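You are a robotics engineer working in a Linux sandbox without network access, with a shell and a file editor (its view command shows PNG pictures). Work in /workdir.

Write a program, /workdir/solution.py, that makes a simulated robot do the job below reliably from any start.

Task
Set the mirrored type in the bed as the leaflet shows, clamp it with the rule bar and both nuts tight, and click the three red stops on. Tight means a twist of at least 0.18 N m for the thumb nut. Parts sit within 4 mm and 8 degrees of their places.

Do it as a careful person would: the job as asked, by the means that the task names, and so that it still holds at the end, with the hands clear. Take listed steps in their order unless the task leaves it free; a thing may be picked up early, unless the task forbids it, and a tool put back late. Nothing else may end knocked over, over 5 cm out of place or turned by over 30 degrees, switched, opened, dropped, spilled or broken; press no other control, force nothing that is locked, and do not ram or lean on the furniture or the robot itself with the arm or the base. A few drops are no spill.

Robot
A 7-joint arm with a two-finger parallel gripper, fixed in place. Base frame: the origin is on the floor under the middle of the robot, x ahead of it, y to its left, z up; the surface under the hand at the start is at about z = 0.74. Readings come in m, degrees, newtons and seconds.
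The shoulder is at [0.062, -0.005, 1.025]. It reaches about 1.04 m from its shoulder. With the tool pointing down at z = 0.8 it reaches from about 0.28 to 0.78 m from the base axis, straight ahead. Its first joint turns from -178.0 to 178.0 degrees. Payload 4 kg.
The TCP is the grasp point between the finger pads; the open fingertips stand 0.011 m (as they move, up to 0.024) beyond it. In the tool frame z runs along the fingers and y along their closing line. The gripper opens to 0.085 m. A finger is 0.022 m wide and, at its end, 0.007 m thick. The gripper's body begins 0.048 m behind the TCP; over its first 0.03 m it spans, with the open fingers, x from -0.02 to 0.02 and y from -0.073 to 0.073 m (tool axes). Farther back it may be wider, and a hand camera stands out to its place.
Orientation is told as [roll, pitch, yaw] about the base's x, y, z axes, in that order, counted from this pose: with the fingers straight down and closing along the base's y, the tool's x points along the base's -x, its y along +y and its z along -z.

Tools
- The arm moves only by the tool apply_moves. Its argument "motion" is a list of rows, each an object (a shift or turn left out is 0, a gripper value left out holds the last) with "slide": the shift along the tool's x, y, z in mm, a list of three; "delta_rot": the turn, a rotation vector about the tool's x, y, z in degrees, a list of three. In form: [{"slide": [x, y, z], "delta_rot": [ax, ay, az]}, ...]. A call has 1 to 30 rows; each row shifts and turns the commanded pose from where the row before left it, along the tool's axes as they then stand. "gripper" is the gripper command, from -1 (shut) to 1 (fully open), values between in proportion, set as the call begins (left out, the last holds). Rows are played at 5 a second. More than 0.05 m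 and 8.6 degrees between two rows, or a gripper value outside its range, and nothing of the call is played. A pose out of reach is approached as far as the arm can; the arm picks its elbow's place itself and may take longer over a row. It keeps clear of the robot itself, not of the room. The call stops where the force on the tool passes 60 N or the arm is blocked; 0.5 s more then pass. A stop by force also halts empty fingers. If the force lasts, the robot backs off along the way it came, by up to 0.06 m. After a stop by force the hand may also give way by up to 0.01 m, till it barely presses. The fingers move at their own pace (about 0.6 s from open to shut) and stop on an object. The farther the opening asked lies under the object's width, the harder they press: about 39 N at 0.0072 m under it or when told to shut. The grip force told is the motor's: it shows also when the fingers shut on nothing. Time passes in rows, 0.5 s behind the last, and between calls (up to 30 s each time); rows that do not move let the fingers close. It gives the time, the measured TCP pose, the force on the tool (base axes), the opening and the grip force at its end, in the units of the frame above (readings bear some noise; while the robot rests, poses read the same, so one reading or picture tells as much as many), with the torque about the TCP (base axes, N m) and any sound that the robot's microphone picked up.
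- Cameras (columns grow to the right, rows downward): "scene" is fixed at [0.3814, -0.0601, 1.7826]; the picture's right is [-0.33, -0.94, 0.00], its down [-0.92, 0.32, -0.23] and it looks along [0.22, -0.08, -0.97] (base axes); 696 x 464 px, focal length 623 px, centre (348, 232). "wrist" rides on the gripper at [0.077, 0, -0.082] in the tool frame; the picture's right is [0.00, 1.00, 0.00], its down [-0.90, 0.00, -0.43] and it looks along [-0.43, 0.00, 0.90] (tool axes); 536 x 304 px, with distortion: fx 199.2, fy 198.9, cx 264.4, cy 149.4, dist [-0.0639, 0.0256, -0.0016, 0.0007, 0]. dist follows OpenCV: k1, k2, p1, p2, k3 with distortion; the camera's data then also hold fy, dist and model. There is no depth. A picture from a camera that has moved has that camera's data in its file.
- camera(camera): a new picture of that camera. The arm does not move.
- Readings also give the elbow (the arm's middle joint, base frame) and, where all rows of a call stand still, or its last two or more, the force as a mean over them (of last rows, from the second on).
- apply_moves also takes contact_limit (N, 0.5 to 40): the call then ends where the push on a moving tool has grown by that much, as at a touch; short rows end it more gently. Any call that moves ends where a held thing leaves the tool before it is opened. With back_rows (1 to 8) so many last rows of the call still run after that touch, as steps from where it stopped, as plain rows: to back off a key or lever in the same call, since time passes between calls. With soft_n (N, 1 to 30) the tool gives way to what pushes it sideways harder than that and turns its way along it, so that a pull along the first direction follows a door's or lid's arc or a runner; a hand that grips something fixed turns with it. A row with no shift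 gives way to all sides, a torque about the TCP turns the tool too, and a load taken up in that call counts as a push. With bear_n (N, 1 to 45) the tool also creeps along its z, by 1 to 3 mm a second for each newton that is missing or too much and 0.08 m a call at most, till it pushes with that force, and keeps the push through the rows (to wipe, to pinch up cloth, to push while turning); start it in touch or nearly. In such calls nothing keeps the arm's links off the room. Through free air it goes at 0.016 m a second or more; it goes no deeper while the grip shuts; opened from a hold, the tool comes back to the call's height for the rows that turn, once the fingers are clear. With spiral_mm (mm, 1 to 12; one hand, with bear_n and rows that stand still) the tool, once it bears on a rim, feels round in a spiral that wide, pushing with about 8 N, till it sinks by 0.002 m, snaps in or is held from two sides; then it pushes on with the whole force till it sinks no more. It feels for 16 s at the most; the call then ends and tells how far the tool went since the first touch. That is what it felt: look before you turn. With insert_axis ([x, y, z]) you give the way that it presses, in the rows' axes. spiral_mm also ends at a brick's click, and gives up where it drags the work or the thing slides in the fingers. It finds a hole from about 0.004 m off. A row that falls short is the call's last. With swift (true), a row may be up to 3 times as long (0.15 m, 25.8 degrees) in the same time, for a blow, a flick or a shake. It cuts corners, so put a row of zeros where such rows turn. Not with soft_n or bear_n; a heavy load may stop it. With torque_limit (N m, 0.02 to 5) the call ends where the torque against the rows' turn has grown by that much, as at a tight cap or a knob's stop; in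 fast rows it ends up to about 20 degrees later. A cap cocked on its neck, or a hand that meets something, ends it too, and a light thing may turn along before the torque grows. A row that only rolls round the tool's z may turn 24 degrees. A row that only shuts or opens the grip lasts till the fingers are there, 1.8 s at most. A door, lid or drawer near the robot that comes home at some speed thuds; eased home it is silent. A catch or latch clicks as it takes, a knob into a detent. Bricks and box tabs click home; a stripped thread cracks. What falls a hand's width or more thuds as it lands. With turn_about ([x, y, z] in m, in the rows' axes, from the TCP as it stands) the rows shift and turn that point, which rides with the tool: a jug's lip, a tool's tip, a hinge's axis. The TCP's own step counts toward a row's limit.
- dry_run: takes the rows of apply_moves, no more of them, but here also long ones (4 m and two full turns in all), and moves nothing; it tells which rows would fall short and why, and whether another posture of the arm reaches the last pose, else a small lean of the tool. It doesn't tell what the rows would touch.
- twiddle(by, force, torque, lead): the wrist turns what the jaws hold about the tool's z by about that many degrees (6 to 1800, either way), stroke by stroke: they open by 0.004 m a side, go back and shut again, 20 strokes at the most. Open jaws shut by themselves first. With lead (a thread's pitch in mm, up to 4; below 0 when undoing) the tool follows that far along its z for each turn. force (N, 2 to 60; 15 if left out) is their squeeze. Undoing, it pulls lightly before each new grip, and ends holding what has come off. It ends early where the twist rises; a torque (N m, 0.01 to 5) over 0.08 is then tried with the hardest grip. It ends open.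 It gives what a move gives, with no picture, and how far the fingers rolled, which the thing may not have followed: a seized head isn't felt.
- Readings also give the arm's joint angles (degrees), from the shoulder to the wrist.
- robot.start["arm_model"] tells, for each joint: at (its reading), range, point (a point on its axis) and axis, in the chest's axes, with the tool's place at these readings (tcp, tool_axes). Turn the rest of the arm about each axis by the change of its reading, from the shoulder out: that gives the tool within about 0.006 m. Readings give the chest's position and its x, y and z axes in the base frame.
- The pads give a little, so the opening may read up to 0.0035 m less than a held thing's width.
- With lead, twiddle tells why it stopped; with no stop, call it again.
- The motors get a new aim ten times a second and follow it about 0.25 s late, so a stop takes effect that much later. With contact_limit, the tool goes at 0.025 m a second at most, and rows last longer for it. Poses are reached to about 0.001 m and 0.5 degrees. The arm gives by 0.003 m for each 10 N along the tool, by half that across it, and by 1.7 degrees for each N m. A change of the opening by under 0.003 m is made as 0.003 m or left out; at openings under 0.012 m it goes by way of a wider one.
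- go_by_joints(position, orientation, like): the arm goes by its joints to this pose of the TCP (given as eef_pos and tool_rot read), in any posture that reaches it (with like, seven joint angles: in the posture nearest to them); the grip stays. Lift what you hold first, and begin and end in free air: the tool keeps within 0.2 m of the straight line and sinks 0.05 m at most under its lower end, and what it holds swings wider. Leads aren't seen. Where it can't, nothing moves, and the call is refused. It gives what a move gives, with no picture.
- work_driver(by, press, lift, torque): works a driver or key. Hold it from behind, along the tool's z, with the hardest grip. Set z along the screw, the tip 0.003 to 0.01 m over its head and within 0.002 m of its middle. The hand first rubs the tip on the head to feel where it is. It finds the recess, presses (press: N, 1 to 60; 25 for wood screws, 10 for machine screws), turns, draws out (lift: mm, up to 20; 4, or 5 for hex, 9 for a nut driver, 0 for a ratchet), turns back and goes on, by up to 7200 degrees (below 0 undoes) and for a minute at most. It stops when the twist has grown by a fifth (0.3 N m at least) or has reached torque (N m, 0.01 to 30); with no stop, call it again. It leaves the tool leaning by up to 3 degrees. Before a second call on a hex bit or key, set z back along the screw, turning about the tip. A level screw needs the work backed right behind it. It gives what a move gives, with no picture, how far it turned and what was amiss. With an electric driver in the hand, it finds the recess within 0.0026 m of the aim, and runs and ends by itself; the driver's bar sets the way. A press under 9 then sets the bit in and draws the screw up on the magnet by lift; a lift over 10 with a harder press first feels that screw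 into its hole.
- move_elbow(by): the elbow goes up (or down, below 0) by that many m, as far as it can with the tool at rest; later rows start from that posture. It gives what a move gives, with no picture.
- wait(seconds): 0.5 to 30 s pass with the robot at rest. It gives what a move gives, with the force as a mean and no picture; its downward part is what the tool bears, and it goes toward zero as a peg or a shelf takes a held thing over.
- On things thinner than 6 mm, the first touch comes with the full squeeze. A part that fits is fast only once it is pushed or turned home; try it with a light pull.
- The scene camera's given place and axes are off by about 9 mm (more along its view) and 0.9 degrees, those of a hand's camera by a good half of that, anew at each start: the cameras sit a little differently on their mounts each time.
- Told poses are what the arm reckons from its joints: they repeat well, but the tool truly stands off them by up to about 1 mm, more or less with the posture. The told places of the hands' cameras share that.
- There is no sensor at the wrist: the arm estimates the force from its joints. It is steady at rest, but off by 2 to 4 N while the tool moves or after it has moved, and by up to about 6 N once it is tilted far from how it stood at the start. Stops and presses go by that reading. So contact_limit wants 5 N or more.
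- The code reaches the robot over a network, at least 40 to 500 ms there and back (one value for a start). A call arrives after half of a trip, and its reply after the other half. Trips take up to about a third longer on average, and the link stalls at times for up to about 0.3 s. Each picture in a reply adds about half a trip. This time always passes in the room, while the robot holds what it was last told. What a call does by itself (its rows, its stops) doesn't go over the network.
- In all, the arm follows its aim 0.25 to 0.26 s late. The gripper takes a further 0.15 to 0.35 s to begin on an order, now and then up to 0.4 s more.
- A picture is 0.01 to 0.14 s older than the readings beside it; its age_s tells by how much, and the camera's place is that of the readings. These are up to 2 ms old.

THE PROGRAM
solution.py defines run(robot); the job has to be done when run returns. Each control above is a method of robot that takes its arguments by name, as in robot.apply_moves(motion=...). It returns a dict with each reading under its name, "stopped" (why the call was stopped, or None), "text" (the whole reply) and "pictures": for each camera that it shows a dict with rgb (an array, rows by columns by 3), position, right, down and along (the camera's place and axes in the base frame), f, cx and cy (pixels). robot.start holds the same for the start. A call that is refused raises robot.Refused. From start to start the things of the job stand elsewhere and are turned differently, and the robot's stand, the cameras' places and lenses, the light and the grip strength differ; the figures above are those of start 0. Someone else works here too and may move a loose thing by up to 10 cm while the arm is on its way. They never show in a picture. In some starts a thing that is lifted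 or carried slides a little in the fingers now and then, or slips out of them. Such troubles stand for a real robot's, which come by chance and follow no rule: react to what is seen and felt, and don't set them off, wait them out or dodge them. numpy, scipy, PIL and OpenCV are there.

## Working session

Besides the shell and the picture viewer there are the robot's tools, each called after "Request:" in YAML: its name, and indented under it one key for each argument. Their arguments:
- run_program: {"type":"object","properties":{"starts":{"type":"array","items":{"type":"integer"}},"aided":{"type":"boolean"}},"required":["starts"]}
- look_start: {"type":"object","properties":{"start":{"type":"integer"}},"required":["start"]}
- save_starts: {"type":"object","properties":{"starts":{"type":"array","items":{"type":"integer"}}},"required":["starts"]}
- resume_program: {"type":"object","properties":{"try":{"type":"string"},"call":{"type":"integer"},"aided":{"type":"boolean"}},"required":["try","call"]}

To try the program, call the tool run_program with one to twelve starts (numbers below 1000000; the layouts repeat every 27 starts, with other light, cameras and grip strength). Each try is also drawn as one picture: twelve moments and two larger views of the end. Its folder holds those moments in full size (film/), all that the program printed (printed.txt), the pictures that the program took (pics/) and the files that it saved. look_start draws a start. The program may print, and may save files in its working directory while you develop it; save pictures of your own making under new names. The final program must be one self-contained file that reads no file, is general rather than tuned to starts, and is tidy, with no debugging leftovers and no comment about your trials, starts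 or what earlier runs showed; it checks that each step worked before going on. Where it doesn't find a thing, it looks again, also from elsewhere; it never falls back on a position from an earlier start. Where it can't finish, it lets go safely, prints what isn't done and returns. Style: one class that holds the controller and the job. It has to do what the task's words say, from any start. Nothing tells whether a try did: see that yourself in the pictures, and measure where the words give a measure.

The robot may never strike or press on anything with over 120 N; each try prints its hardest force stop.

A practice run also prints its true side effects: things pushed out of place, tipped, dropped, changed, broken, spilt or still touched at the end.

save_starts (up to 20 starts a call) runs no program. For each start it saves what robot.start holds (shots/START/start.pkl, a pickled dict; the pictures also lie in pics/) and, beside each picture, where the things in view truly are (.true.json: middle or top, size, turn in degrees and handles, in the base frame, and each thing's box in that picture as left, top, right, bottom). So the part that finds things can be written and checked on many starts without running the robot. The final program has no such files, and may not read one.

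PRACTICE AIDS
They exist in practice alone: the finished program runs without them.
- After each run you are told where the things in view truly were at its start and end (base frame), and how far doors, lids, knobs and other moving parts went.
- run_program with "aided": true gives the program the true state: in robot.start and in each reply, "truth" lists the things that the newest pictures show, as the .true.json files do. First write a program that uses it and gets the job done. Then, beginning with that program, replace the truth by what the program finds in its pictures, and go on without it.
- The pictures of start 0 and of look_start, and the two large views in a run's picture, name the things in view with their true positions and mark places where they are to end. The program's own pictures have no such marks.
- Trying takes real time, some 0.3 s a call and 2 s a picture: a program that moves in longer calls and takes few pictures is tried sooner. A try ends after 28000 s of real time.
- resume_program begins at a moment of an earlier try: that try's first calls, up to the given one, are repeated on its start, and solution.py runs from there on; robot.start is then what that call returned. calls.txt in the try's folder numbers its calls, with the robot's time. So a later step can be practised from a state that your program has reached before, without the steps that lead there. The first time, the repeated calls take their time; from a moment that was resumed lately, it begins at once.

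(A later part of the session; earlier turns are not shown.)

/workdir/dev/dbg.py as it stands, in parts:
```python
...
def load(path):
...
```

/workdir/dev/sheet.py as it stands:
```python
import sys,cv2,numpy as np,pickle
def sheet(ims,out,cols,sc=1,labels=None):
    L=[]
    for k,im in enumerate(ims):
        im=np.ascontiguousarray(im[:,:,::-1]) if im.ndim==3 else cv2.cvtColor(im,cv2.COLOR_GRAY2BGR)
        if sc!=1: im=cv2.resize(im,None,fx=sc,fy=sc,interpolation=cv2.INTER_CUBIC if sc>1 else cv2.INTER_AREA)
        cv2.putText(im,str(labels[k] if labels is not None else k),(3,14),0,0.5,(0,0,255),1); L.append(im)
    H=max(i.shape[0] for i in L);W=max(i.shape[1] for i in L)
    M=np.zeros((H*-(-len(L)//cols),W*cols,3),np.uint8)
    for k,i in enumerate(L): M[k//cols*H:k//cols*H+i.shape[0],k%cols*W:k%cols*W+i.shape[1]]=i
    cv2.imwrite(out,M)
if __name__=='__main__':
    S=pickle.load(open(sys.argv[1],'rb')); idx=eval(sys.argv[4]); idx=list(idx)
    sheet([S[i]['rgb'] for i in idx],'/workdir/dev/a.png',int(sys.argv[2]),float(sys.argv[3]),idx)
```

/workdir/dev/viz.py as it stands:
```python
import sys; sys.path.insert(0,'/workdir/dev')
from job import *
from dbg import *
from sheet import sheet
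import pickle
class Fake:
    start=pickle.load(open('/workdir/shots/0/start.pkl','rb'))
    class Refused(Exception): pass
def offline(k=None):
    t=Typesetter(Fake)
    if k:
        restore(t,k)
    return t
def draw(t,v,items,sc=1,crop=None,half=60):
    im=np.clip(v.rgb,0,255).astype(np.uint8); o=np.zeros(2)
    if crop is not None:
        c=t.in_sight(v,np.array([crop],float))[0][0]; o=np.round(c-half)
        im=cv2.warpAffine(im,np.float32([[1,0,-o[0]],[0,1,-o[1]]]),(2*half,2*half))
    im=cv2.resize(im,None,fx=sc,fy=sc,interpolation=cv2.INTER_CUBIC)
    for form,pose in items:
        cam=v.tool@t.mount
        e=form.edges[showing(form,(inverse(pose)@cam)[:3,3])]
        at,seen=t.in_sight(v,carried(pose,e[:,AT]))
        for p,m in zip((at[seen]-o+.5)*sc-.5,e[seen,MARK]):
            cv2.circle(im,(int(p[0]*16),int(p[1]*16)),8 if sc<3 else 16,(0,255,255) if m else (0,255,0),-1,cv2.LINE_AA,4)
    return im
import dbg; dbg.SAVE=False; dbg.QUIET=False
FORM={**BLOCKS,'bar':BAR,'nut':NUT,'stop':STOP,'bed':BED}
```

View /workdir/runs/022_start133/film.png

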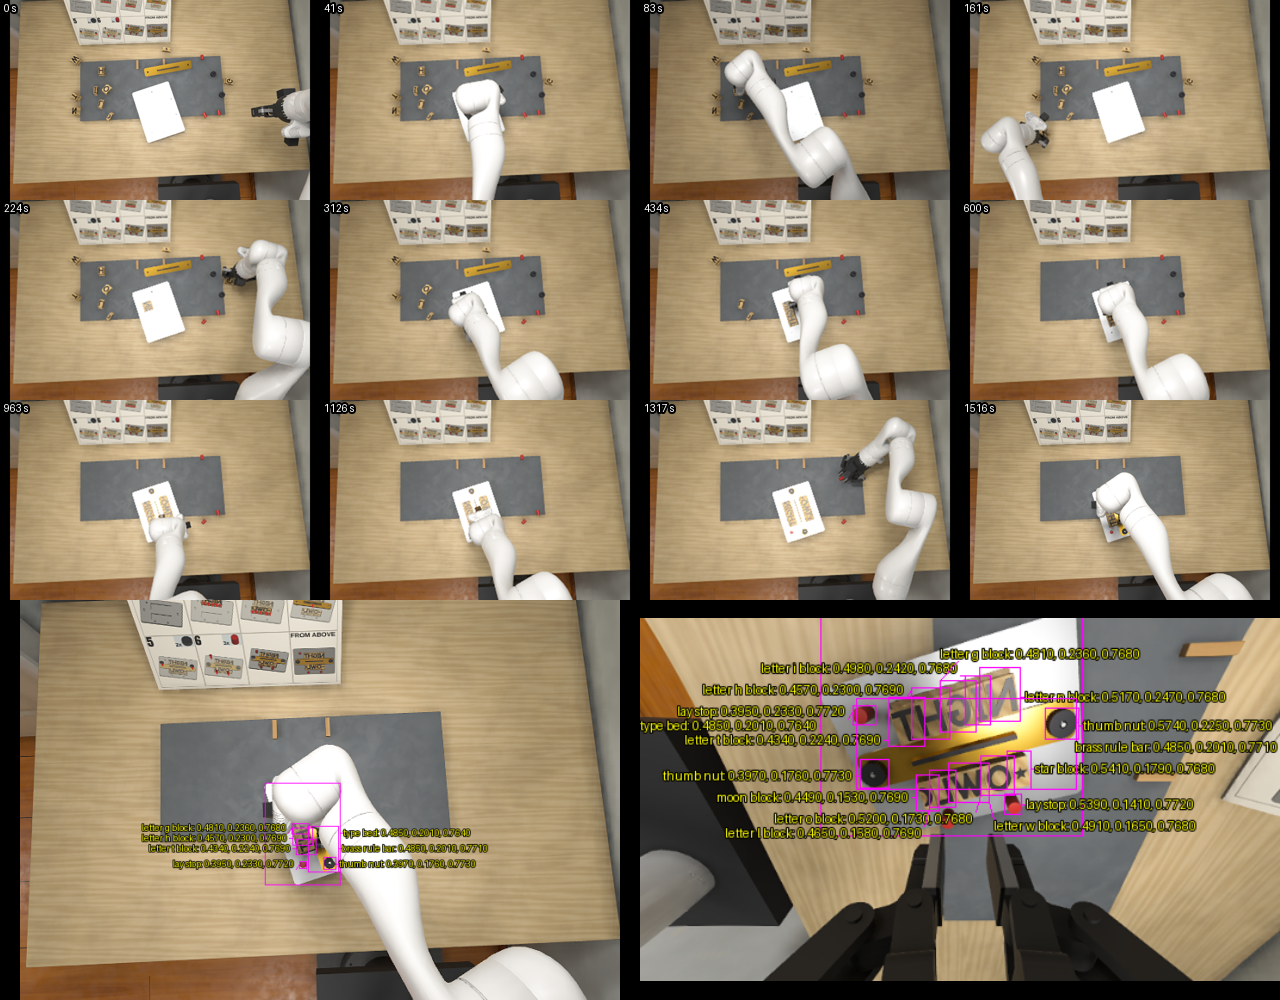

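```bash
cd /workdir/dev; cat > w2.py <<'E'
import sys,glob
from viz import *
for run in sys.argv[1:]:
    L=load(run)
    A=[k['arm'] for a,k in L if 'arm' in k]
    B=[k['state']['board'] for a,k in L if 'state' in k][-1]
    E=np.array([a[3] for a in A])*1000
    print(run,'board',B[:3,3].round(),'elbow ymin',E[:,1].min().round(),'zmin',E[:,2].min().round(), 'xmin', E[:,0].min().round())
    for i,a in enumerate(A):
        if a[5] and ('blocked' in a[5] or 'short' in a[5] or 'force' in a[5]):
            for b in A[i-5:i+3]: print('  ',b[0],b[1].round(),b[2][:3,3].round(),b[2][:3,2].round(2),(np.array(b[3])*1000).round(),(b[5] or '')[:90])
E
python w2.py ../runs/022_*
```

```text
../runs/022_start132 board [592. -75. 749.] elbow ymin -415.0 zmin 1094.0 xmin -41.0
   229.2 [-14.  45.  -2.  84.   2.  51. 101.] [ 589. -118.  816.] [-0.  0. -1.] [ 348.  -77. 1322.] 
   230.7 [-14.  45.  -2.  84.   2.  51. 101.] [ 589. -115.  816.] [-0.  0. -1.] [ 348.  -75. 1322.] 
   232.3 [-14.  47.  -2.  84.   2.  49. 101.] [ 588. -115.  797.] [-0.    0.01 -1.  ] [ 356.  -80. 1313.] 
   233.4 [-14.  47.  -2.  84.   2.  49. 101.] [ 588. -115.  796.] [-0.    0.01 -1.  ] [ 356.  -80. 1313.] 
   234.5 [-14.  47.  -2.  84.   2.  49. 101.] [ 588. -116.  796.] [-0.    0.01 -1.  ] [ 356.  -81. 1313.] 
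   236.1 [-14.  48.  -2.  84.   2.  48. 101.] [ 589. -116.  790.] [-0.    0.01 -1.  ] [ 359.  -81. 1309.] stopped in row 4: the force on the tool changed by as much as was asked; the commanded pos
   237.2 [-14.  48.  -2.  84.   2.  48. 101.] [ 589. -116.  790.] [-0.    0.01 -1.  ] [ 359.  -82. 1309.] 
   238.3 [-14.  48.  -2.  85.   2.  48. 101.] [ 589. -116.  790.] [-0.    0.01 -1.  ] [ 359.  -81. 1310.] 
   267.4 [-23.  47. -23.  85.  21.  53.  83.] [588. -92. 816.] [-0. -0. -1.] [ 339. -124. 1314.] 
   269.0 [-22.  47. -23.  84.  21.  53.  83.] [590. -87. 816.] [-0. -0. -1.] [ 341. -122. 1313.] 
   270.8 [-22.  49. -22.  86.  22.  50.  82.] [589. -88. 795.] [-0.   -0.01 -1.  ] [ 350. -122. 1305.] 
   271.9 [-22.  49. -22.  85.  22.  51.  82.] [589. -88. 795.] [-0.01 -0.01 -1.  ] [ 351. -121. 1303.] 
   273.2 [-22.  49. -22.  85.  22.  51.  82.] [589. -91. 796.] [-0.01 -0.01 -1.  ] [ 351. -123. 1303.] 
   274.6 [-22.  49. -22.  85.  22.  51.  82.] [590. -90. 792.] [-0.01 -0.01 -1.  ] [ 353. -123. 1301.] stopped in row 3: the force on the tool changed by as much as was asked; the commanded pos
   275.7 [-22.  49. -22.  85.  22.  51.  82.] [590. -90. 792.] [-0.01 -0.01 -1.  ] [ 353. -123. 1301.] 
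   277.0 [-22.  49. -22.  85.  22.  50.  82.] [590. -91. 792.] [-0.01 -0.01 -1.  ] [ 352. -123. 1302.] stopped in row 3: the force on the tool changed by as much as was asked; the commanded pos
   270.8 [-22.  49. -22.  86.  22.  50.  82.] [589. -88. 795.] [-0.   -0.01 -1.  ] [ 350. -122. 1305.] 
   271.9 [-22.  49. -22.  85.  22.  51.  82.] [589. -88. 795.] [-0.01 -0.01 -1.  ] [ 351. -121. 1303.] 
   273.2 [-22.  49. -22.  85.  22.  51.  82.] [589. -91. 796.] [-0.01 -0.01 -1.  ] [ 351. -123. 1303.] 
   274.6 [-22.  49. -22.  85.  22.  51.  82.] [590. -90. 792.] [-0.01 -0.01 -1.  ] [ 353. -123. 1301.] stopped in row 3: the force on the tool changed by as much as was asked; the commanded pos
   275.7 [-22.  49. -22.  85.  22.  51.  82.] [590. -90. 792.] [-0.01 -0.01 -1.  ] [ 353. -123. 1301.] 
   277.0 [-22.  49. -22.  85.  22.  50.  82.] [590. -91. 792.] [-0.01 -0.01 -1.  ] [ 352. -123. 1302.] stopped in row 3: the force on the tool changed by as much as was asked; the commanded pos
   287.6 [-22.  49. -22.  86.  22.  50.  81.] [589. -90. 789.] [-0.   -0.01 -1.  ] [ 352. -122. 1302.] stopped in row 3: it sank and bears again, or is held from two sides; the commanded pose i
   288.7 [-22.  49. -22.  86.  22.  49.  82.] [589. -90. 789.] [-0.   -0.01 -1.  ] [ 352. -123. 1302.] 
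   314.3 [  4.  45.  21.  86. -18.  52. -67.] [589. -77. 815.] [-0.  0. -1.] [ 360.   14. 1319.] 
   315.8 [  3.  45.  20.  86. -19.  53. -67.] [590. -74. 817.] [-0.01  0.02 -1.  ] [ 360.   10. 1320.] 
   317.8 [  2.  47.  19.  87. -20.  50. -66.] [587. -74. 796.] [ 0.    0.03 -1.  ] [ 367.    6. 1312.] 
   318.8 [  3.  47.  20.  87. -20.  50. -66.] [588. -74. 796.] [-0.01  0.02 -1.  ] [ 369.    9. 1310.] 
   320.1 [  2.  47.  20.  86. -20.  50. -66.] [589. -77. 796.] [-0.01  0.02 -1.  ] [ 369.    7. 1310.] 
   321.7 [  2.  48.  19.  87. -20.  50. -66.] [589. -78. 790.] [-0.01  0.02 -1.  ] [ 372.    7. 1307.] stopped in row 4: the force on the tool changed by as much as was asked; the commanded pos
   323.2 [  2.  48.  19.  86. -20.  50. -65.] [589. -78. 791.] [-0.01  0.02 -1.  ] [ 372.    5. 1307.] 
   324.3 [  2.  48.  19.  87. -20.  50. -66.] [589. -78. 790.] [-0.01  0.02 -1.  ] [ 372.    6. 1307.] 
   348.4 [  6.  45.  21.  87. -19.  52. -70.] [589. -51. 816.] [ 0.    0.01 -1.  ] [ 357.   27. 1322.] 
   350.0 [  6.  46.  20.  88. -20.  49. -69.] [588. -51. 796.] [ 0.    0.01 -1.  ] [ 365.   26. 1314.] 
   351.1 [  6.  47.  20.  87. -20.  50. -69.] [588. -52. 796.] [-0.01  0.01 -1.  ] [ 366.   26. 1312.] 
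   352.2 [  6.  47.  20.  87. -20.  50. -69.] [589. -50. 796.] [-0.01  0.01 -1.  ] [ 367.   27. 1312.] 
   353.5 [  6.  47.  20.  87. -20.  50. -69.] [589. -53. 797.] [-0.01  0.01 -1.  ] [ 367.   25. 1311.] 
   355.0 [  6.  47.  20.  88. -20.  49. -69.] [588. -53. 790.] [-0.01  0.01 -1.  ] [ 370.   25. 1308.] stopped in row 4: the force on the tool changed by as much as was asked; the commanded pos
   356.5 [  5.  47.  20.  87. -20.  49. -69.] [589. -54. 790.] [-0.01  0.01 -1.  ] [ 370.   23. 1309.] 
   357.6 [  6.  47.  20.  87. -20.  49. -69.] [589. -54. 790.] [-0.01  0.01 -1.  ] [ 370.   24. 1309.] 
   646.9 [22. 70. -6. 36.  5. 74. 31.] [696. 277. 767.] [-0.02 -0.   -1.  ] [ 430.  142. 1166.] 
   648.4 [22. 70. -6. 36.  5. 76. 31.] [696. 276. 779.] [-0.02 -0.   -1.  ] [ 429.  141. 1171.] 
   649.7 [22. 68. -6. 34.  5. 78. 31.] [695. 277. 804.] [-0.02 -0.   -1.  ] [ 425.  140. 1181.] 
   652.8 [22. 49.  1. 77. -1. 54. -1.] [588. 213. 806.] [-0.   -0.01 -1.  ] [ 355.  116. 1301.] 
   654.4 [22. 50.  0. 80. -1. 49. -1.] [588. 213. 784.] [ 0.01  0.02 -1.  ] [ 361.  114. 1295.] 
   656.0 [22. 51.  0. 80. -1. 48. -1.] [587. 213. 776.] [ 0.01  0.02 -1.  ] [ 364.  116. 1292.] stopped in row 4: the force on the tool changed by as much as was asked; the commanded pos
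   657.1 [22. 51.  0. 80. -1. 48. -1.] [587. 213. 776.] [ 0.01  0.02 -1.  ] [ 364.  116. 1292.] 
   658.6 [22. 49.  0. 80. -1. 50. -1.] [587. 214. 791.] [ 0.01  0.02 -1.  ] [ 358.  113. 1299.] 
   709.8 [  1.  37.   6. 103.  -6.  41. -82.] [516. -19. 815.] [-0.    0.01 -1.  ] [ 312.   -2. 1362.] 
   711.5 [  1.  39.   6. 103.  -6.  38. -82.] [517. -18. 796.] [-0.    0.01 -1.  ] [ 324.   -1. 1352.] 
   712.6 [  0.  39.   5. 102.  -7.  39. -81.] [517. -18. 795.] [-0.01  0.02 -1.  ] [ 326.   -4. 1351.] 
   713.7 [  1.  39.   6. 103.  -6.  38. -82.] [517. -18. 796.] [ 0.    0.01 -1.  ] [ 324.   -1. 1353.] 
   715.0 [ -0.  39.   4. 103.  -5.  38. -82.] [517. -21. 796.] [-0.    0.01 -1.  ] [ 324.   -7. 1353.] 
   716.4 [ -0.  39.   4. 103.  -6.  38. -82.] [517. -21. 792.] [ 0.    0.01 -1.  ] [ 326.   -7. 1350.] stopped in row 4: the force on the tool changed by as much as was asked; the commanded pos
   717.5 [ -0.  39.   4. 103.  -6.  38. -82.] [517. -21. 792.] [ 0.    0.01 -1.  ] [ 326.   -7. 1350.] 
   718.9 [ -0.  39.   4. 103.  -6.  38. -82.] [517. -21. 791.] [ 0.    0.01 -1.  ] [ 327.   -7. 1350.] stopped in row 3: the force on the tool changed by as much as was asked; the commanded pos
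   712.6 [  0.  39.   5. 102.  -7.  39. -81.] [517. -18. 795.] [-0.01  0.02 -1.  ] [ 326.   -4. 1351.] 
   713.7 [  1.  39.   6. 103.  -6.  38. -82.] [517. -18. 796.] [ 0.    0.01 -1.  ] [ 324.   -1. 1353.] 
   715.0 [ -0.  39.   4. 103.  -5.  38. -82.] [517. -21. 796.] [-0.    0.01 -1.  ] [ 324.   -7. 1353.] 
   716.4 [ -0.  39.   4. 103.  -6.  38. -82.] [517. -21. 792.] [ 0.    0.01 -1.  ] [ 326.   -7. 1350.] stopped in row 4: the force on the tool changed by as much as was asked; the commanded pos
   717.5 [ -0.  39.   4. 103.  -6.  38. -82.] [517. -21. 792.] [ 0.    0.01 -1.  ] [ 326.   -7. 1350.] 
   718.9 [ -0.  39.   4. 103.  -6.  38. -82.] [517. -21. 791.] [ 0.    0.01 -1.  ] [ 327.   -7. 1350.] stopped in row 3: the force on the tool changed by as much as was asked; the commanded pos
   727.0 [  1.  39.   5. 105.  -6.  35. -82.] [516. -20. 788.] [ 0.02  0.   -1.  ] [ 324.   -3. 1352.] stopped in row 3: it sank and bears again, or is held from two sides; the commanded pose i
   728.3 [ -0.  40.   5. 104.  -6.  37. -81.] [516. -21. 789.] [ 0.    0.01 -1.  ] [ 328.   -7. 1349.] 
   762.9 [-13.  68.  24.  39. -24.  76. -51.] [ 711. -218.  786.] [-0.    0.03 -1.  ] [ 441.  -92. 1177.] 
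   764.2 [-13.  68.  24.  38. -24.  78. -51.] [ 711. -219.  797.] [-0.01  0.03 -1.  ] [ 439.  -92. 1182.] 
   766.3 [-13.  66.  24.  37. -24.  81. -52.] [ 711. -219.  823.] [-0.    0.03 -1.  ] [ 435.  -93. 1191.] 
   773.2 [-17.  41. -14.  92.  12.  48.  88.] [553. -76. 823.] [-0.01 -0.   -1.  ] [ 321.  -87. 1343.] 
   774.9 [-18.  42. -14.  93.  12.  47.  89.] [553. -76. 814.] [-0.01  0.01 -1.  ] [ 326.  -91. 1338.] 
   777.3 [-18.  44. -13.  93.  13.  45.  88.] [553. -76. 795.] [-0.01  0.01 -1.  ] [ 336.  -92. 1329.] stopped in row 8: the force on the tool changed by as much as was asked; the commanded pos
   779.8 [-17.  44. -13.  93.  13.  45.  88.] [553. -76. 794.] [-0.01  0.01 -1.  ] [ 336.  -93. 1328.] 
   781.2 [-18.  43. -14.  93.  12.  47.  89.] [554. -76. 810.] [-0.01  0.01 -1.  ] [ 328.  -91. 1336.] 
   799.3 [-28.  61.  19.  57. -17.  64. -63.] [ 581. -384.  776.] [-0.01 -0.02 -1.  ] [ 383. -181. 1226.] 
   800.8 [-28.  60.  19.  57. -16.  65. -63.] [ 581. -384.  788.] [-0.01 -0.02 -1.  ] [ 380. -179. 1231.] 
   802.1 [-28.  59.  19.  56. -16.  68. -63.] [ 581. -385.  813.] [-0.01 -0.02 -1.  ] [ 375. -176. 1242.] 
   807.2 [-24.  43.  -9.  88.   8.  50.  12.] [ 553. -167.  819.] [-0.01  0.   -1.  ] [ 320. -123. 1332.] 
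   809.1 [-24.  44.  -9.  89.   8.  48.  12.] [ 554. -167.  808.] [ 0.  0. -1.] [ 323. -125. 1328.] 
   810.7 [-24.  45.  -9.  89.   8.  46.  12.] [ 554. -167.  800.] [ 0.  0. -1.] [ 327. -126. 1325.] stopped in row 5: the force on the tool changed by as much as was asked; the commanded pos
   811.8 [-24.  45.  -9.  89.   8.  46.  12.] [ 554. -167.  800.] [ 0.  0. -1.] [ 327. -126. 1325.] 
   812.9 [-24.  45.  -9.  89.   8.  47.  12.] [ 554. -167.  800.] [ 0.  0. -1.] [ 327. -126. 1325.] 
   1149.8 [-41.  46.  10.  86.  -7.  52.  39.] [ 414. -388.  804.] [-0.05  0.01 -1.  ] [ 285. -202. 1318.] 
   1155.5 [ -9.  42. -18.  94.  16.  48.  74.] [553.  17. 818.] [-0.01 -0.   -1.  ] [ 335.  -49. 1340.] 
   1157.2 [ -8.  42. -17.  95.  17.  46.  73.] [554.  17. 808.] [-0.   -0.02 -1.  ] [ 338.  -45. 1337.] 
   1158.2 [ -7.  42. -16.  94.  17.  46.  73.] [553.  17. 808.] [-0.01 -0.03 -1.  ] [ 340.  -42. 1336.] 
   1159.3 [ -8.  43. -17.  94.  17.  46.  74.] [554.  16. 808.] [-0.01 -0.02 -1.  ] [ 340.  -45. 1335.] 
   1161.3 [ -8.  43. -16.  94.  17.  46.  73.] [553.  17. 801.] [-0.01 -0.02 -1.  ] [ 344.  -44. 1332.] stopped in row 5: the force on the tool changed by as much as was asked; the commanded pos
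   1162.4 [ -8.  43. -16.  94.  17.  46.  73.] [553.  17. 801.] [-0.01 -0.02 -1.  ] [ 344.  -44. 1332.] 
   1163.5 [ -8.  43. -16.  94.  17.  46.  73.] [553.  17. 801.] [-0.01 -0.02 -1.  ] [ 344.  -44. 1332.] 
   1577.6 [-38.  53.  16.  77. -16.  52. -26.] [ 457. -420.  769.] [ 0. -0. -1.] [ 322. -214. 1275.] 
   1578.9 [-38.  52.  16.  77. -16.  53. -26.] [ 457. -420.  781.] [ 0. -0. -1.] [ 319. -210. 1281.] 
   1580.2 [-38.  50.  17.  76. -16.  56. -27.] [ 458. -420.  805.] [ 0. -0. -1.] [ 313. -204. 1292.] 
   1585.9 [ 12.  47.  21.  82. -18.  55. -77.] [609.   2. 815.] [-0.01 -0.   -1.  ] [ 364.   57. 1310.] 
   1587.8 [ 11.  48.  20.  84. -19.  52. -76.] [608.   2. 802.] [-0.  0. -1.] [ 368.   56. 1306.] 
   1589.9 [ 11.  49.  20.  84. -19.  51. -76.] [607.   2. 791.] [-0.  0. -1.] [ 372.   56. 1301.] stopped in row 6: the force on the tool changed by as much as was asked; the commanded pos
   1591.0 [ 11.  49.  20.  84. -19.  51. -76.] [607.   2. 791.] [-0.  0. -1.] [ 372.   56. 1301.] 
   1592.1 [ 11.  49.  20.  84. -19.  51. -76.] [608.   2. 791.] [ 0.  0. -1.] [ 372.   56. 1301.] 
   1656.5 [-39.  42.   1. 105.  -1.  34.  40.] [ 412. -285.  769.] [-0.  0. -1.] [ 274. -179. 1340.] 
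   1658.0 [-39.  40.   1. 104.  -1.  36.  40.] [ 412. -285.  781.] [-0.  0. -1.] [ 268. -174. 1346.] 
   1659.2 [-39.  37.   1. 103.  -1.  40.  40.] [ 413. -286.  807.] [-0.  0. -1.] [ 256. -164. 1359.] 
   1663.7 [ -4.  34.   2. 110.  -2.  37.   7.] [481. -39. 815.] [ 0.  0. -1.] [ 292.  -23. 1375.] 
   1665.6 [ -4.  36.   2. 108.  -2.  38.   6.] [482. -39. 802.] [-0.03 -0.   -1.  ] [ 306.  -22. 1366.] 
   1667.7 [ -4.  37.   2. 108.  -2.  36.   6.] [482. -39. 791.] [-0.03 -0.   -1.  ] [ 313.  -23. 1360.] stopped in row 6: the force on the tool changed by as much as was asked; the commanded pos
   1668.8 [ -4.  37.   2. 108.  -2.  36.   6.] [482. -39. 792.] [-0.03 -0.   -1.  ] [ 313.  -23. 1360.] 
   1669.9 [ -4.  37.   2. 108.  -2.  36.   6.] [482. -39. 791.] [-0.03 -0.   -1.  ] [ 313.  -23. 1360.] 
../runs/022_start133 board [593. 225. 749.] elbow ymin -388.0 zmin 1089.0 xmin 53.0
   797.0 [-12.  53. -11.  75.  10.  52.  46.] [642. -56. 776.] [ 0.02  0.01 -1.  ] [ 389.  -74. 1277.] 
   798.2 [-12.  52. -11.  75.  10.  53.  46.] [642. -56. 788.] [ 0.01  0.01 -1.  ] [ 384.  -74. 1283.] 
   799.5 [-12.  50. -12.  74.  10.  56.  46.] [642. -56. 814.] [ 0.02  0.01 -1.  ] [ 375.  -73. 1295.] 
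   804.5 [ 23.  30.  -6. 117.   5.  34.  -2.] [397. 176. 821.] [-0.  0. -1.] [ 253.   75. 1391.] 
   806.3 [ 23.  31.  -6. 118.   6.  32.  -2.] [396. 176. 810.] [-0.  0. -1.] [ 261.   80. 1386.] 
   808.0 [ 23.  32.  -6. 118.   6.  30.  -2.] [396. 176. 801.] [-0.  0. -1.] [ 267.   82. 1382.] stopped in row 5: the force on the tool changed by as much as was asked; the commanded pos
   842.8 [ 47.  34.  28. 119. -28.  34. -88.] [396. 176. 800.] [-0.    0.01 -1.  ] [ 226.  168. 1373.] 
   844.0 [ 47.  34.  28. 119. -29.  33. -88.] [396. 175. 796.] [-0. -0. -1.] [ 228.  172. 1370.] 
   1196.9 [ 14.  40.   5. 111.  57.  30.  59.] [552. -53. 799.] [ 0.25 -0.43 -0.87] [ 327.   62. 1344.] 
   1198.8 [ 14.  44.   7. 111.  59.  27.  57.] [559. -64. 778.] [ 0.25 -0.43 -0.87] [ 343.   65. 1329.] 
   1200.0 [ 14.  44.   7. 111.  59.  27.  57.] [558. -64. 778.] [ 0.25 -0.43 -0.87] [ 343.   65. 1329.] 
   1201.5 [ 13.  42.   6. 111.  58.  29.  59.] [558. -64. 791.] [ 0.25 -0.43 -0.87] [ 336.   59. 1337.] 
   1202.7 [ 12.  39.   3. 110.  55.  32.  63.] [559. -63. 816.] [ 0.25 -0.43 -0.87] [ 319.   47. 1353.] 
   1208.3 [-73.  71. -56. 135.  10. -32.  71.] [541. -70. 819.] [ 0.8   0.3  -0.53] [ 166. -381. 1168.] stopped in row 21: the arm was blocked (upper arm on something outside); the commanded pos
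   1215.2 [  33.   64.   30.   73.   20.   74. -111.] [566. -54. 824.] [-0.2  -0.77 -0.61] [ 381.  200. 1209.] 
   1216.6 [  38.   71.   36.   73.   19.   73. -126.] [567. -52. 802.] [-0.15 -0.85 -0.5 ] [ 377.  242. 1161.] 
   1439.1 [ 26.  38.   4. 118.  57.  34.  46.] [492.  23. 799.] [ 0.25 -0.44 -0.87] [ 298.  111. 1354.] 
   1440.9 [ 26.  41.   6. 118.  60.  30.  43.] [498.  13. 779.] [ 0.25 -0.43 -0.87] [ 312.  115. 1341.] 
   1442.2 [ 26.  41.   6. 118.  60.  30.  43.] [498.  13. 779.] [ 0.25 -0.43 -0.87] [ 312.  115. 1341.] 
   1443.4 [ 25.  39.   4. 118.  58.  32.  46.] [498.  13. 791.] [ 0.25 -0.43 -0.87] [ 305.  107. 1350.] 
   1444.7 [ 23.  36.   2. 117.  55.  35.  50.] [498.  14. 816.] [ 0.25 -0.43 -0.87] [ 289.   92. 1366.] 
   1450.6 [-80.  70. -60. 133.  12.  -7.  82.] [485. -23. 824.] [ 0.62  0.54 -0.57] [ 123. -388. 1177.] stopped in row 19: the arm was blocked (upper arm on something outside); the commanded pos
< truncated lines 129-493 >
...[ 407.  176. 1185.] 
   244.2 [ 28.  69. -42.  54.  11.  70.  97.] [403. 521. 800.] [-0.42  0.24 -0.87] [ 409.  178. 1178.] 
   246.4 [ 38.  64. -14.  55. -16.  71. 112.] [403. 521. 800.] [-0.42  0.24 -0.87] [ 361.  226. 1213.] 
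   248.6 [ 36.  68. -16.  52. -18.  73. 114.] [406. 520. 780.] [-0.48  0.26 -0.84] [ 380.  222. 1185.] 
   250.1 [ 36.  68. -16.  52. -17.  73. 114.] [406. 520. 780.] [-0.48  0.26 -0.84] [ 380.  223. 1184.] stopped in row 3: the force on the tool changed by as much as was asked; the commanded pos
   254.1 [ 18.  59. -14.  66. -22.  66. 115.] [509. 382. 810.] [-0.36  0.41 -0.84] [ 404.  106. 1242.] 
   256.2 [ 18.  60. -14.  68. -22.  64. 115.] [509. 382. 795.] [-0.35  0.41 -0.85] [ 406.  108. 1239.] 
   285.0 [22. 47.  6. 79. -5. 54. 75.] [590. 181. 816.] [-0. -0. -1.] [ 348.  110. 1312.] 
   287.0 [22. 47.  6. 79. -5. 54. 75.] [589. 185. 817.] [-0. -0. -1.] [ 347.  112. 1312.] 
   289.1 [22. 49.  6. 80. -5. 51. 74.] [588. 184. 796.] [ 0.   -0.01 -1.  ] [ 354.  116. 1303.] 
   290.4 [23. 49.  6. 80. -5. 51. 74.] [589. 185. 796.] [ 0.   -0.01 -1.  ] [ 354.  116. 1302.] 
   291.7 [22. 49.  6. 80. -5. 51. 74.] [589. 183. 796.] [ 0.   -0.01 -1.  ] [ 354.  115. 1303.] 
   293.5 [22. 49.  6. 80. -4. 51. 74.] [589. 183. 793.] [ 0.   -0.01 -1.  ] [ 356.  116. 1301.] stopped in row 4: the force on the tool changed by as much as was asked; the commanded pos
   294.8 [22. 49.  6. 80. -4. 51. 74.] [589. 184. 793.] [ 0.   -0.01 -1.  ] [ 356.  116. 1301.] 
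   296.3 [22. 49.  5. 80. -4. 51. 74.] [589. 183. 790.] [ 0.   -0.01 -1.  ] [ 357.  116. 1300.] 
   489.6 [24. 52. -7. 70.  7. 60. 58.] [589. 273. 815.] [-0.   -0.01 -1.  ] [ 364.  130. 1285.] 
   491.4 [24. 53. -7. 70.  8. 57. 58.] [589. 272. 795.] [ 0.   -0.02 -1.  ] [ 369.  134. 1277.] 
   492.8 [24. 54. -7. 70.  8. 57. 58.] [590. 273. 794.] [ 0.   -0.02 -1.  ] [ 370.  134. 1276.] 
   494.1 [24. 53. -7. 70.  8. 57. 58.] [589. 272. 796.] [ 0.   -0.02 -1.  ] [ 369.  134. 1277.] 
   495.6 [24. 53. -7. 71.  8. 57. 58.] [589. 270. 795.] [ 0.   -0.02 -1.  ] [ 369.  132. 1278.] 
   497.4 [24. 54. -7. 71.  8. 56. 58.] [589. 270. 788.] [ 0.   -0.02 -1.  ] [ 372.  133. 1274.] stopped in row 4: the force on the tool changed by as much as was asked; the commanded pos
   499.1 [24. 54. -7. 71.  8. 56. 58.] [589. 269. 789.] [ 0.   -0.02 -1.  ] [ 371.  132. 1275.] 
   500.4 [24. 54. -7. 71.  8. 56. 58.] [589. 269. 788.] [ 0.   -0.02 -1.  ] [ 371.  132. 1275.] 
   1029.0 [-10.  43.   0.  98.  -0.  38.   1.] [537. -86. 775.] [-0.  0. -1.] [ 343.  -57. 1330.] 
   1030.7 [-10.  42.   0.  98.  -0.  40.   1.] [538. -86. 787.] [ 0.  0. -1.] [ 337.  -56. 1337.] 
   1032.2 [-10.  40.   0.  97.  -0.  44.   1.] [537. -86. 812.] [ 0.  0. -1.] [ 323.  -54. 1349.] 
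   1037.1 [  0.  44. -25.  90.  23.  50.  57.] [553. 132. 819.] [ 0. -0. -1.] [ 352.   -6. 1327.] 
   1039.5 [  0.  45. -25.  91.  23.  49.  56.] [553. 133. 808.] [ 0. -0. -1.] [ 358.   -5. 1322.] 
   1041.4 [  0.  46. -24.  91.  24.  48.  56.] [553. 132. 799.] [-0.  0. -1.] [ 362.   -5. 1318.] stopped in row 5: the force on the tool changed by as much as was asked; the commanded pos
   1075.5 [ 19.  43.   8.  92.  -8.  46. -38.] [553. 132. 799.] [-0.01  0.01 -1.  ] [ 335.   90. 1330.] 
   1076.8 [ 20.  44.   8.  92.  -8.  45. -38.] [553. 132. 795.] [ 0.  0. -1.] [ 336.   93. 1329.] 
   1212.9 [ 1. 43.  3. 95. -4. 42. -9.] [556. -10. 786.] [-0.01  0.   -1.  ] [ 350.   -2. 1330.] 
   1214.4 [ 1. 41.  4. 94. -4. 46. -9.] [556. -10. 811.] [-0.01  0.   -1.  ] [ 336.   -2. 1342.] 
   1219.9 [ 22.  52. -22.  72.  20.  59.  44.] [552. 316. 818.] [ 0. -0. -1.] [ 368.  118. 1286.] 
   1222.3 [ 22.  53. -21.  73.  20.  58.  44.] [553. 317. 808.] [ 0. -0. -1.] [ 371.  120. 1281.] 
   1223.7 [ 22.  53. -21.  72.  20.  58.  44.] [553. 318. 808.] [ 0. -0. -1.] [ 372.  121. 1281.] 
   1225.6 [ 22.  54. -21.  72.  20.  58.  44.] [553. 317. 799.] [-0.   -0.01 -1.  ] [ 374.  123. 1276.] stopped in row 5: the force on the tool changed by as much as was asked; the commanded pos
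   1226.9 [ 22.  54. -21.  72.  20.  58.  44.] [553. 317. 799.] [-0.   -0.01 -1.  ] [ 374.  123. 1276.] 
   1228.2 [ 22.  54. -21.  72.  20.  58.  44.] [553. 317. 799.] [-0.   -0.01 -1.  ] [ 374.  123. 1276.] 
   1619.7 [12. 53. 13. 80.  8. 72. 34.] [505. -51. 799.] [-0.39 -0.31 -0.87] [ 392.   63. 1276.] 
   1621.8 [11. 54. 13. 83.  8. 68. 34.] [497. -58. 778.] [-0.38 -0.31 -0.87] [ 396.   60. 1271.] 
   1623.3 [11. 54. 13. 83.  8. 68. 34.] [497. -58. 778.] [-0.38 -0.31 -0.87] [ 396.   60. 1271.] 
   1624.8 [11. 53. 13. 83.  8. 69. 34.] [497. -58. 790.] [-0.38 -0.31 -0.87] [ 391.   59. 1278.] 
   1626.3 [11. 50. 13. 82.  8. 72. 34.] [496. -58. 815.] [-0.38 -0.31 -0.87] [ 380.   57. 1292.] 
   1631.1 [-90.  67. -61. 138.  -8. -18.  91.] [ 469. -123.  824.] [ 0.74  0.27 -0.61] [  51. -386. 1192.] stopped in row 18: the arm was blocked (upper arm on something outside); the commanded pos
   1638.5 [  42.   54.   38.  107.   26.   45. -106.] [ 483. -101.  826.] [-0.02 -0.77 -0.63] [ 317.  227. 1269.] 
   1640.6 [  56.   68.   49.  114.   26.   30. -130.] [484. -99. 793.] [ 0.15 -0.85 -0.5 ] [ 286.  321. 1176.] 
   1788.7 [-12.  48. -10.  78.   9.  55. -25.] [623. -61. 815.] [-0. -0. -1.] [ 366.  -69. 1305.] 
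   1794.2 [ 23.  41. -13.  94.  13.  46. -42.] [481. 260. 814.] [ 0. -0. -1.] [ 316.  105. 1342.] 
   1796.6 [ 23.  43. -14.  93.  12.  46. -41.] [483. 260. 802.] [-0.02 -0.   -1.  ] [ 328.  106. 1332.] 
   1797.9 [ 23.  43. -14.  93.  12.  46. -42.] [482. 261. 802.] [-0.02 -0.   -1.  ] [ 327.  106. 1332.] 
   1799.2 [ 23.  43. -14.  93.  12.  46. -41.] [483. 260. 802.] [-0.02 -0.   -1.  ] [ 327.  106. 1332.] 
   1800.9 [ 23.  44. -14.  94.  12.  45. -41.] [482. 260. 797.] [-0.02  0.   -1.  ] [ 329.  106. 1330.] stopped in row 4: the force on the tool changed by as much as was asked; the commanded pos
   1802.2 [ 23.  44. -14.  93.  12.  45. -41.] [483. 260. 797.] [-0.02 -0.   -1.  ] [ 329.  107. 1330.] 
   1803.9 [ 23.  44. -14.  94.  12.  45. -41.] [483. 260. 791.] [-0.02  0.   -1.  ] [ 333.  108. 1327.] stopped in row 4: the force on the tool changed by as much as was asked; the commanded pos
   1796.6 [ 23.  43. -14.  93.  12.  46. -41.] [483. 260. 802.] [-0.02 -0.   -1.  ] [ 328.  106. 1332.] 
   1797.9 [ 23.  43. -14.  93.  12.  46. -42.] [482. 261. 802.] [-0.02 -0.   -1.  ] [ 327.  106. 1332.] 
   1799.2 [ 23.  43. -14.  93.  12.  46. -41.] [483. 260. 802.] [-0.02 -0.   -1.  ] [ 327.  106. 1332.] 
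   1800.9 [ 23.  44. -14.  94.  12.  45. -41.] [482. 260. 797.] [-0.02  0.   -1.  ] [ 329.  106. 1330.] stopped in row 4: the force on the tool changed by as much as was asked; the commanded pos
   1802.2 [ 23.  44. -14.  93.  12.  45. -41.] [483. 260. 797.] [-0.02 -0.   -1.  ] [ 329.  107. 1330.] 
   1803.9 [ 23.  44. -14.  94.  12.  45. -41.] [483. 260. 791.] [-0.02  0.   -1.  ] [ 333.  108. 1327.] stopped in row 4: the force on the tool changed by as much as was asked; the commanded pos
   1805.2 [ 23.  44. -14.  94.  12.  45. -41.] [482. 260. 793.] [-0.02  0.   -1.  ] [ 332.  107. 1327.] 
   1806.7 [ 23.  44. -13.  94.  12.  44. -41.] [482. 260. 790.] [-0.02  0.   -1.  ] [ 333.  109. 1326.] 
   1851.4 [-44.  84. -51.  60.   7.  89. 124.] [524. -14. 772.] [-0.35  0.79 -0.51] [ 358. -293. 1075.] 
   1853.1 [-44.  83. -52.  60.   6.  89. 123.] [524. -15. 784.] [-0.35  0.79 -0.51] [ 355. -294. 1084.] 
   1854.6 [-44.  81. -54.  61.   6.  91. 121.] [524. -15. 809.] [-0.36  0.79 -0.5 ] [ 351. -296. 1095.] 
   1861.9 [-16.  51.  -1.  80. -21.  72. -34.] [526. -16. 810.] [-0.25  0.43 -0.87] [ 374.  -95. 1288.] 
   1864.1 [-16.  54.  -1.  80. -21.  70. -34.] [526. -14. 786.] [-0.26  0.43 -0.87] [ 385.  -97. 1273.] 
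   1865.9 [-16.  54.  -1.  80. -21.  69. -33.] [526. -14. 780.] [-0.26  0.43 -0.87] [ 388.  -98. 1269.] stopped in row 4: the force on the tool changed by as much as was asked; the commanded pos
   1867.4 [-16.  54.  -1.  80. -21.  69. -33.] [526. -14. 780.] [-0.26  0.43 -0.87] [ 388.  -98. 1269.] 
   1869.1 [-16.  54.  -1.  79. -21.  71. -34.] [530. -20. 792.] [-0.25  0.43 -0.87] [ 384. -100. 1274.] 
../runs/022_start185 board [693.  26. 748.] elbow ymin -308.0 zmin 1127.0 xmin 204.0
   162.9 [ 26.  62.  10.  45.  -9.  74. -38.] [680. 256. 818.] [-0.01 -0.01 -1.  ] [ 399.  157. 1220.] 
   168.3 [  6.  47.  23.  82. -21.  55. -63.] [608. -69. 815.] [ 0.    0.01 -1.  ] [ 370.   24. 1309.] 
   170.1 [  6.  48.  23.  82. -21.  55. -63.] [609. -66. 815.] [-0.    0.01 -1.  ] [ 371.   24. 1307.] 
   171.9 [  5.  49.  22.  83. -22.  53. -62.] [609. -66. 796.] [-0.    0.01 -1.  ] [ 379.   24. 1299.] 
   173.2 [  5.  49.  22.  83. -22.  53. -62.] [609. -67. 796.] [ 0.    0.01 -1.  ] [ 379.   23. 1299.] 
   175.0 [  5.  50.  22.  83. -22.  52. -62.] [609. -66. 788.] [-0.    0.01 -1.  ] [ 382.   23. 1295.] stopped in row 4: the force on the tool changed by as much as was asked; the commanded pos
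   177.1 [  5.  50.  22.  83. -22.  52. -62.] [609. -69. 789.] [-0.    0.01 -1.  ] [ 382.   21. 1295.] 
   178.3 [  5.  50.  22.  83. -22.  52. -62.] [609. -69. 789.] [-0.    0.01 -1.  ] [ 382.   21. 1295.] 
   246.3 [-13.  47. -14.  82.  13.  53.  89.] [605. -42. 815.] [-0.  0. -1.] [ 357.  -73. 1314.] 
   248.1 [-12.  47. -14.  82.  14.  52.  87.] [607. -38. 815.] [ 0.   -0.01 -1.  ] [ 358.  -66. 1314.] 
   250.1 [-12.  48. -14.  84.  14.  49.  87.] [607. -38. 794.] [ 0.01 -0.01 -1.  ] [ 366.  -69. 1305.] 
   251.4 [-11.  48. -14.  83.  14.  50.  87.] [607. -38. 794.] [ 0.   -0.01 -1.  ] [ 367.  -67. 1305.] 
   252.8 [-12.  48. -14.  83.  14.  50.  87.] [608. -41. 795.] [ 0.   -0.01 -1.  ] [ 367.  -69. 1304.] 
   254.5 [-12.  49. -14.  83.  14.  50.  87.] [608. -41. 791.] [ 0.   -0.01 -1.  ] [ 369.  -69. 1302.] stopped in row 4: the force on the tool changed by as much as was asked; the commanded pos
   255.8 [-12.  49. -14.  83.  14.  50.  87.] [608. -41. 791.] [ 0.   -0.01 -1.  ] [ 369.  -69. 1302.] 
   257.2 [-12.  49. -13.  83.  14.  49.  87.] [607. -41. 788.] [ 0.   -0.01 -1.  ] [ 370.  -69. 1301.] 
   286.8 [  4.  46.  13.  83. -12.  52. -74.] [606. -27. 815.] [ 0. -0. -1.] [ 361.   18. 1318.] 
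   288.6 [  4.  46.  13.  83. -12.  52. -73.] [606. -25. 815.] [ 0.    0.01 -1.  ] [ 362.   16. 1317.] 
   290.5 [  4.  48.  12.  84. -13.  50. -73.] [606. -25. 794.] [ 0.    0.01 -1.  ] [ 371.   16. 1308.] 
   291.7 [  4.  48.  12.  83. -13.  51. -73.] [606. -25. 795.] [-0.01  0.02 -1.  ] [ 372.   15. 1307.] 
   293.2 [  3.  48.  12.  83. -13.  51. -72.] [606. -28. 795.] [-0.01  0.02 -1.  ] [ 372.   13. 1307.] 
   294.8 [  3.  48.  12.  83. -13.  50. -72.] [607. -28. 791.] [-0.01  0.02 -1.  ] [ 374.   13. 1304.] stopped in row 4: the force on the tool changed by as much as was asked; the commanded pos
   296.1 [  3.  48.  12.  83. -13.  50. -72.] [607. -28. 791.] [-0.01  0.02 -1.  ] [ 374.   13. 1304.] 
   297.5 [  4.  48.  12.  84. -13.  50. -72.] [607. -28. 790.] [-0.    0.02 -1.  ] [ 374.   13. 1305.] 
   536.4 [  7.  40.  22.  98. -21.  46. -60.] [536. -52. 817.] [ 0.    0.02 -1.  ] [ 329.   28. 1347.] 
   538.3 [  7.  42.  21.  99. -22.  43. -60.] [536. -52. 798.] [ 0.    0.02 -1.  ] [ 339.   26. 1338.] 
   539.5 [  7.  42.  21.  99. -22.  43. -60.] [536. -52. 798.] [ 0.    0.02 -1.  ] [ 339.   26. 1338.] 
   540.8 [  7.  42.  22.  99. -22.  44. -60.] [536. -52. 797.] [-0.    0.01 -1.  ] [ 341.   29. 1337.] 
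   542.2 [  7.  42.  22.  99. -22.  44. -60.] [536. -55. 797.] [-0.    0.01 -1.  ] [ 341.   27. 1337.] 
   543.8 [  6.  42.  21.  99. -22.  43. -60.] [536. -55. 793.] [-0.    0.01 -1.  ] [ 344.   26. 1335.] stopped in row 4: the force on the tool changed by as much as was asked; the commanded pos
   545.0 [  6.  42.  22.  99. -22.  44. -60.] [536. -55. 794.] [-0.    0.01 -1.  ] [ 343.   27. 1335.] 
   546.4 [  6.  42.  21.  99. -22.  43. -60.] [536. -55. 793.] [-0.    0.01 -1.  ] [ 343.   27. 1335.] stopped in row 3: the force on the tool changed by as much as was asked; the commanded pos
   539.5 [  7.  42.  21.  99. -22.  43. -60.] [536. -52. 798.] [ 0.    0.02 -1.  ] [ 339.   26. 1338.] 
   540.8 [  7.  42.  22.  99. -22.  44. -60.] [536. -52. 797.] [-0.    0.01 -1.  ] [ 341.   29. 1337.] 
   542.2 [  7.  42.  22.  99. -22.  44. -60.] [536. -55. 797.] [-0.    0.01 -1.  ] [ 341.   27. 1337.] 
   543.8 [  6.  42.  21.  99. -22.  43. -60.] [536. -55. 793.] [-0.    0.01 -1.  ] [ 344.   26. 1335.] stopped in row 4: the force on the tool changed by as much as was asked; the commanded pos
   545.0 [  6.  42.  22.  99. -22.  44. -60.] [536. -55. 794.] [-0.    0.01 -1.  ] [ 343.   27. 1335.] 
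   546.4 [  6.  42.  21.  99. -22.  43. -60.] [536. -55. 793.] [-0.    0.01 -1.  ] [ 343.   27. 1335.] stopped in row 3: the force on the tool changed by as much as was asked; the commanded pos
   547.6 [  6.  42.  22.  99. -22.  43. -60.] [536. -55. 793.] [-0.    0.01 -1.  ] [ 343.   27. 1335.] 
   549.1 [  6.  43.  21.  99. -22.  43. -60.] [536. -55. 790.] [-0.    0.01 -1.  ] [ 345.   26. 1333.] 
   581.7 [ 12.  40.  23.  99. -20.  46. -65.] [534. -24. 816.] [-0. -0. -1.] [ 325.   51. 1348.] 
   583.6 [ 12.  39.  23. 100. -21.  45. -65.] [534. -21. 818.] [ 0.    0.01 -1.  ] [ 323.   50. 1349.] 
   585.6 [ 11.  41.  22. 100. -22.  42. -64.] [533. -22. 796.] [ 0.    0.01 -1.  ] [ 335.   49. 1340.] 
   586.8 [ 11.  41.  22. 100. -22.  42. -64.] [534. -21. 797.] [ 0.    0.01 -1.  ] [ 335.   49. 1339.] 
   588.3 [ 11.  41.  22. 100. -22.  42. -64.] [534. -24. 796.] [ 0.    0.01 -1.  ] [ 336.   47. 1339.] 
   589.9 [ 11.  42.  22. 100. -22.  42. -64.] [534. -24. 792.] [ 0.    0.01 -1.  ] [ 338.   47. 1337.] stopped in row 4: the force on the tool changed by as much as was asked; the commanded pos
   591.1 [ 11.  42.  22. 100. -22.  42. -64.] [534. -24. 794.] [ 0.    0.01 -1.  ] [ 337.   47. 1338.] 
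   592.6 [ 11.  42.  22. 100. -22.  42. -64.] [534. -24. 790.] [ 0.  0. -1.] [ 340.   47. 1336.] 
   1480.5 [-10.  32. -19.  77.  13.  73.  80.] [570.  -5. 984.] [ 0.   -0.05 -1.  ] [ 274.  -45. 1384.] 
   1484.7 [ -5.  49. -19.  79.  16.  55.  78.] [619.  55. 816.] [-0.    0.01 -1.  ] [ 374.  -33. 1303.] 
   1486.9 [ -6.  50. -19.  79.  16.  53.  78.] [620.  54. 802.] [-0.    0.03 -1.  ] [ 380.  -36. 1296.] 
   1488.2 [ -6.  50. -19.  79.  16.  53.  78.] [620.  54. 803.] [-0.    0.03 -1.  ] [ 379.  -36. 1296.] 
   1489.4 [ -5.  50. -19.  79.  16.  53.  78.] [620.  55. 803.] [-0.    0.03 -1.  ] [ 379.  -36. 1297.] 
   1491.1 [ -6.  50. -18.  79.  16.  53.  78.] [620.  54. 798.] [-0.    0.03 -1.  ] [ 381.  -37. 1295.] stopped in row 4: the force on the tool changed by as much as was asked; the commanded pos
   1492.3 [ -6.  50. -18.  79.  16.  53.  78.] [620.  54. 798.] [-0.    0.03 -1.  ] [ 381.  -37. 1295.] 
   1493.9 [ -5.  51. -18.  80.  16.  52.  78.] [620.  54. 790.] [-0.    0.03 -1.  ] [ 384.  -36. 1291.] 
```

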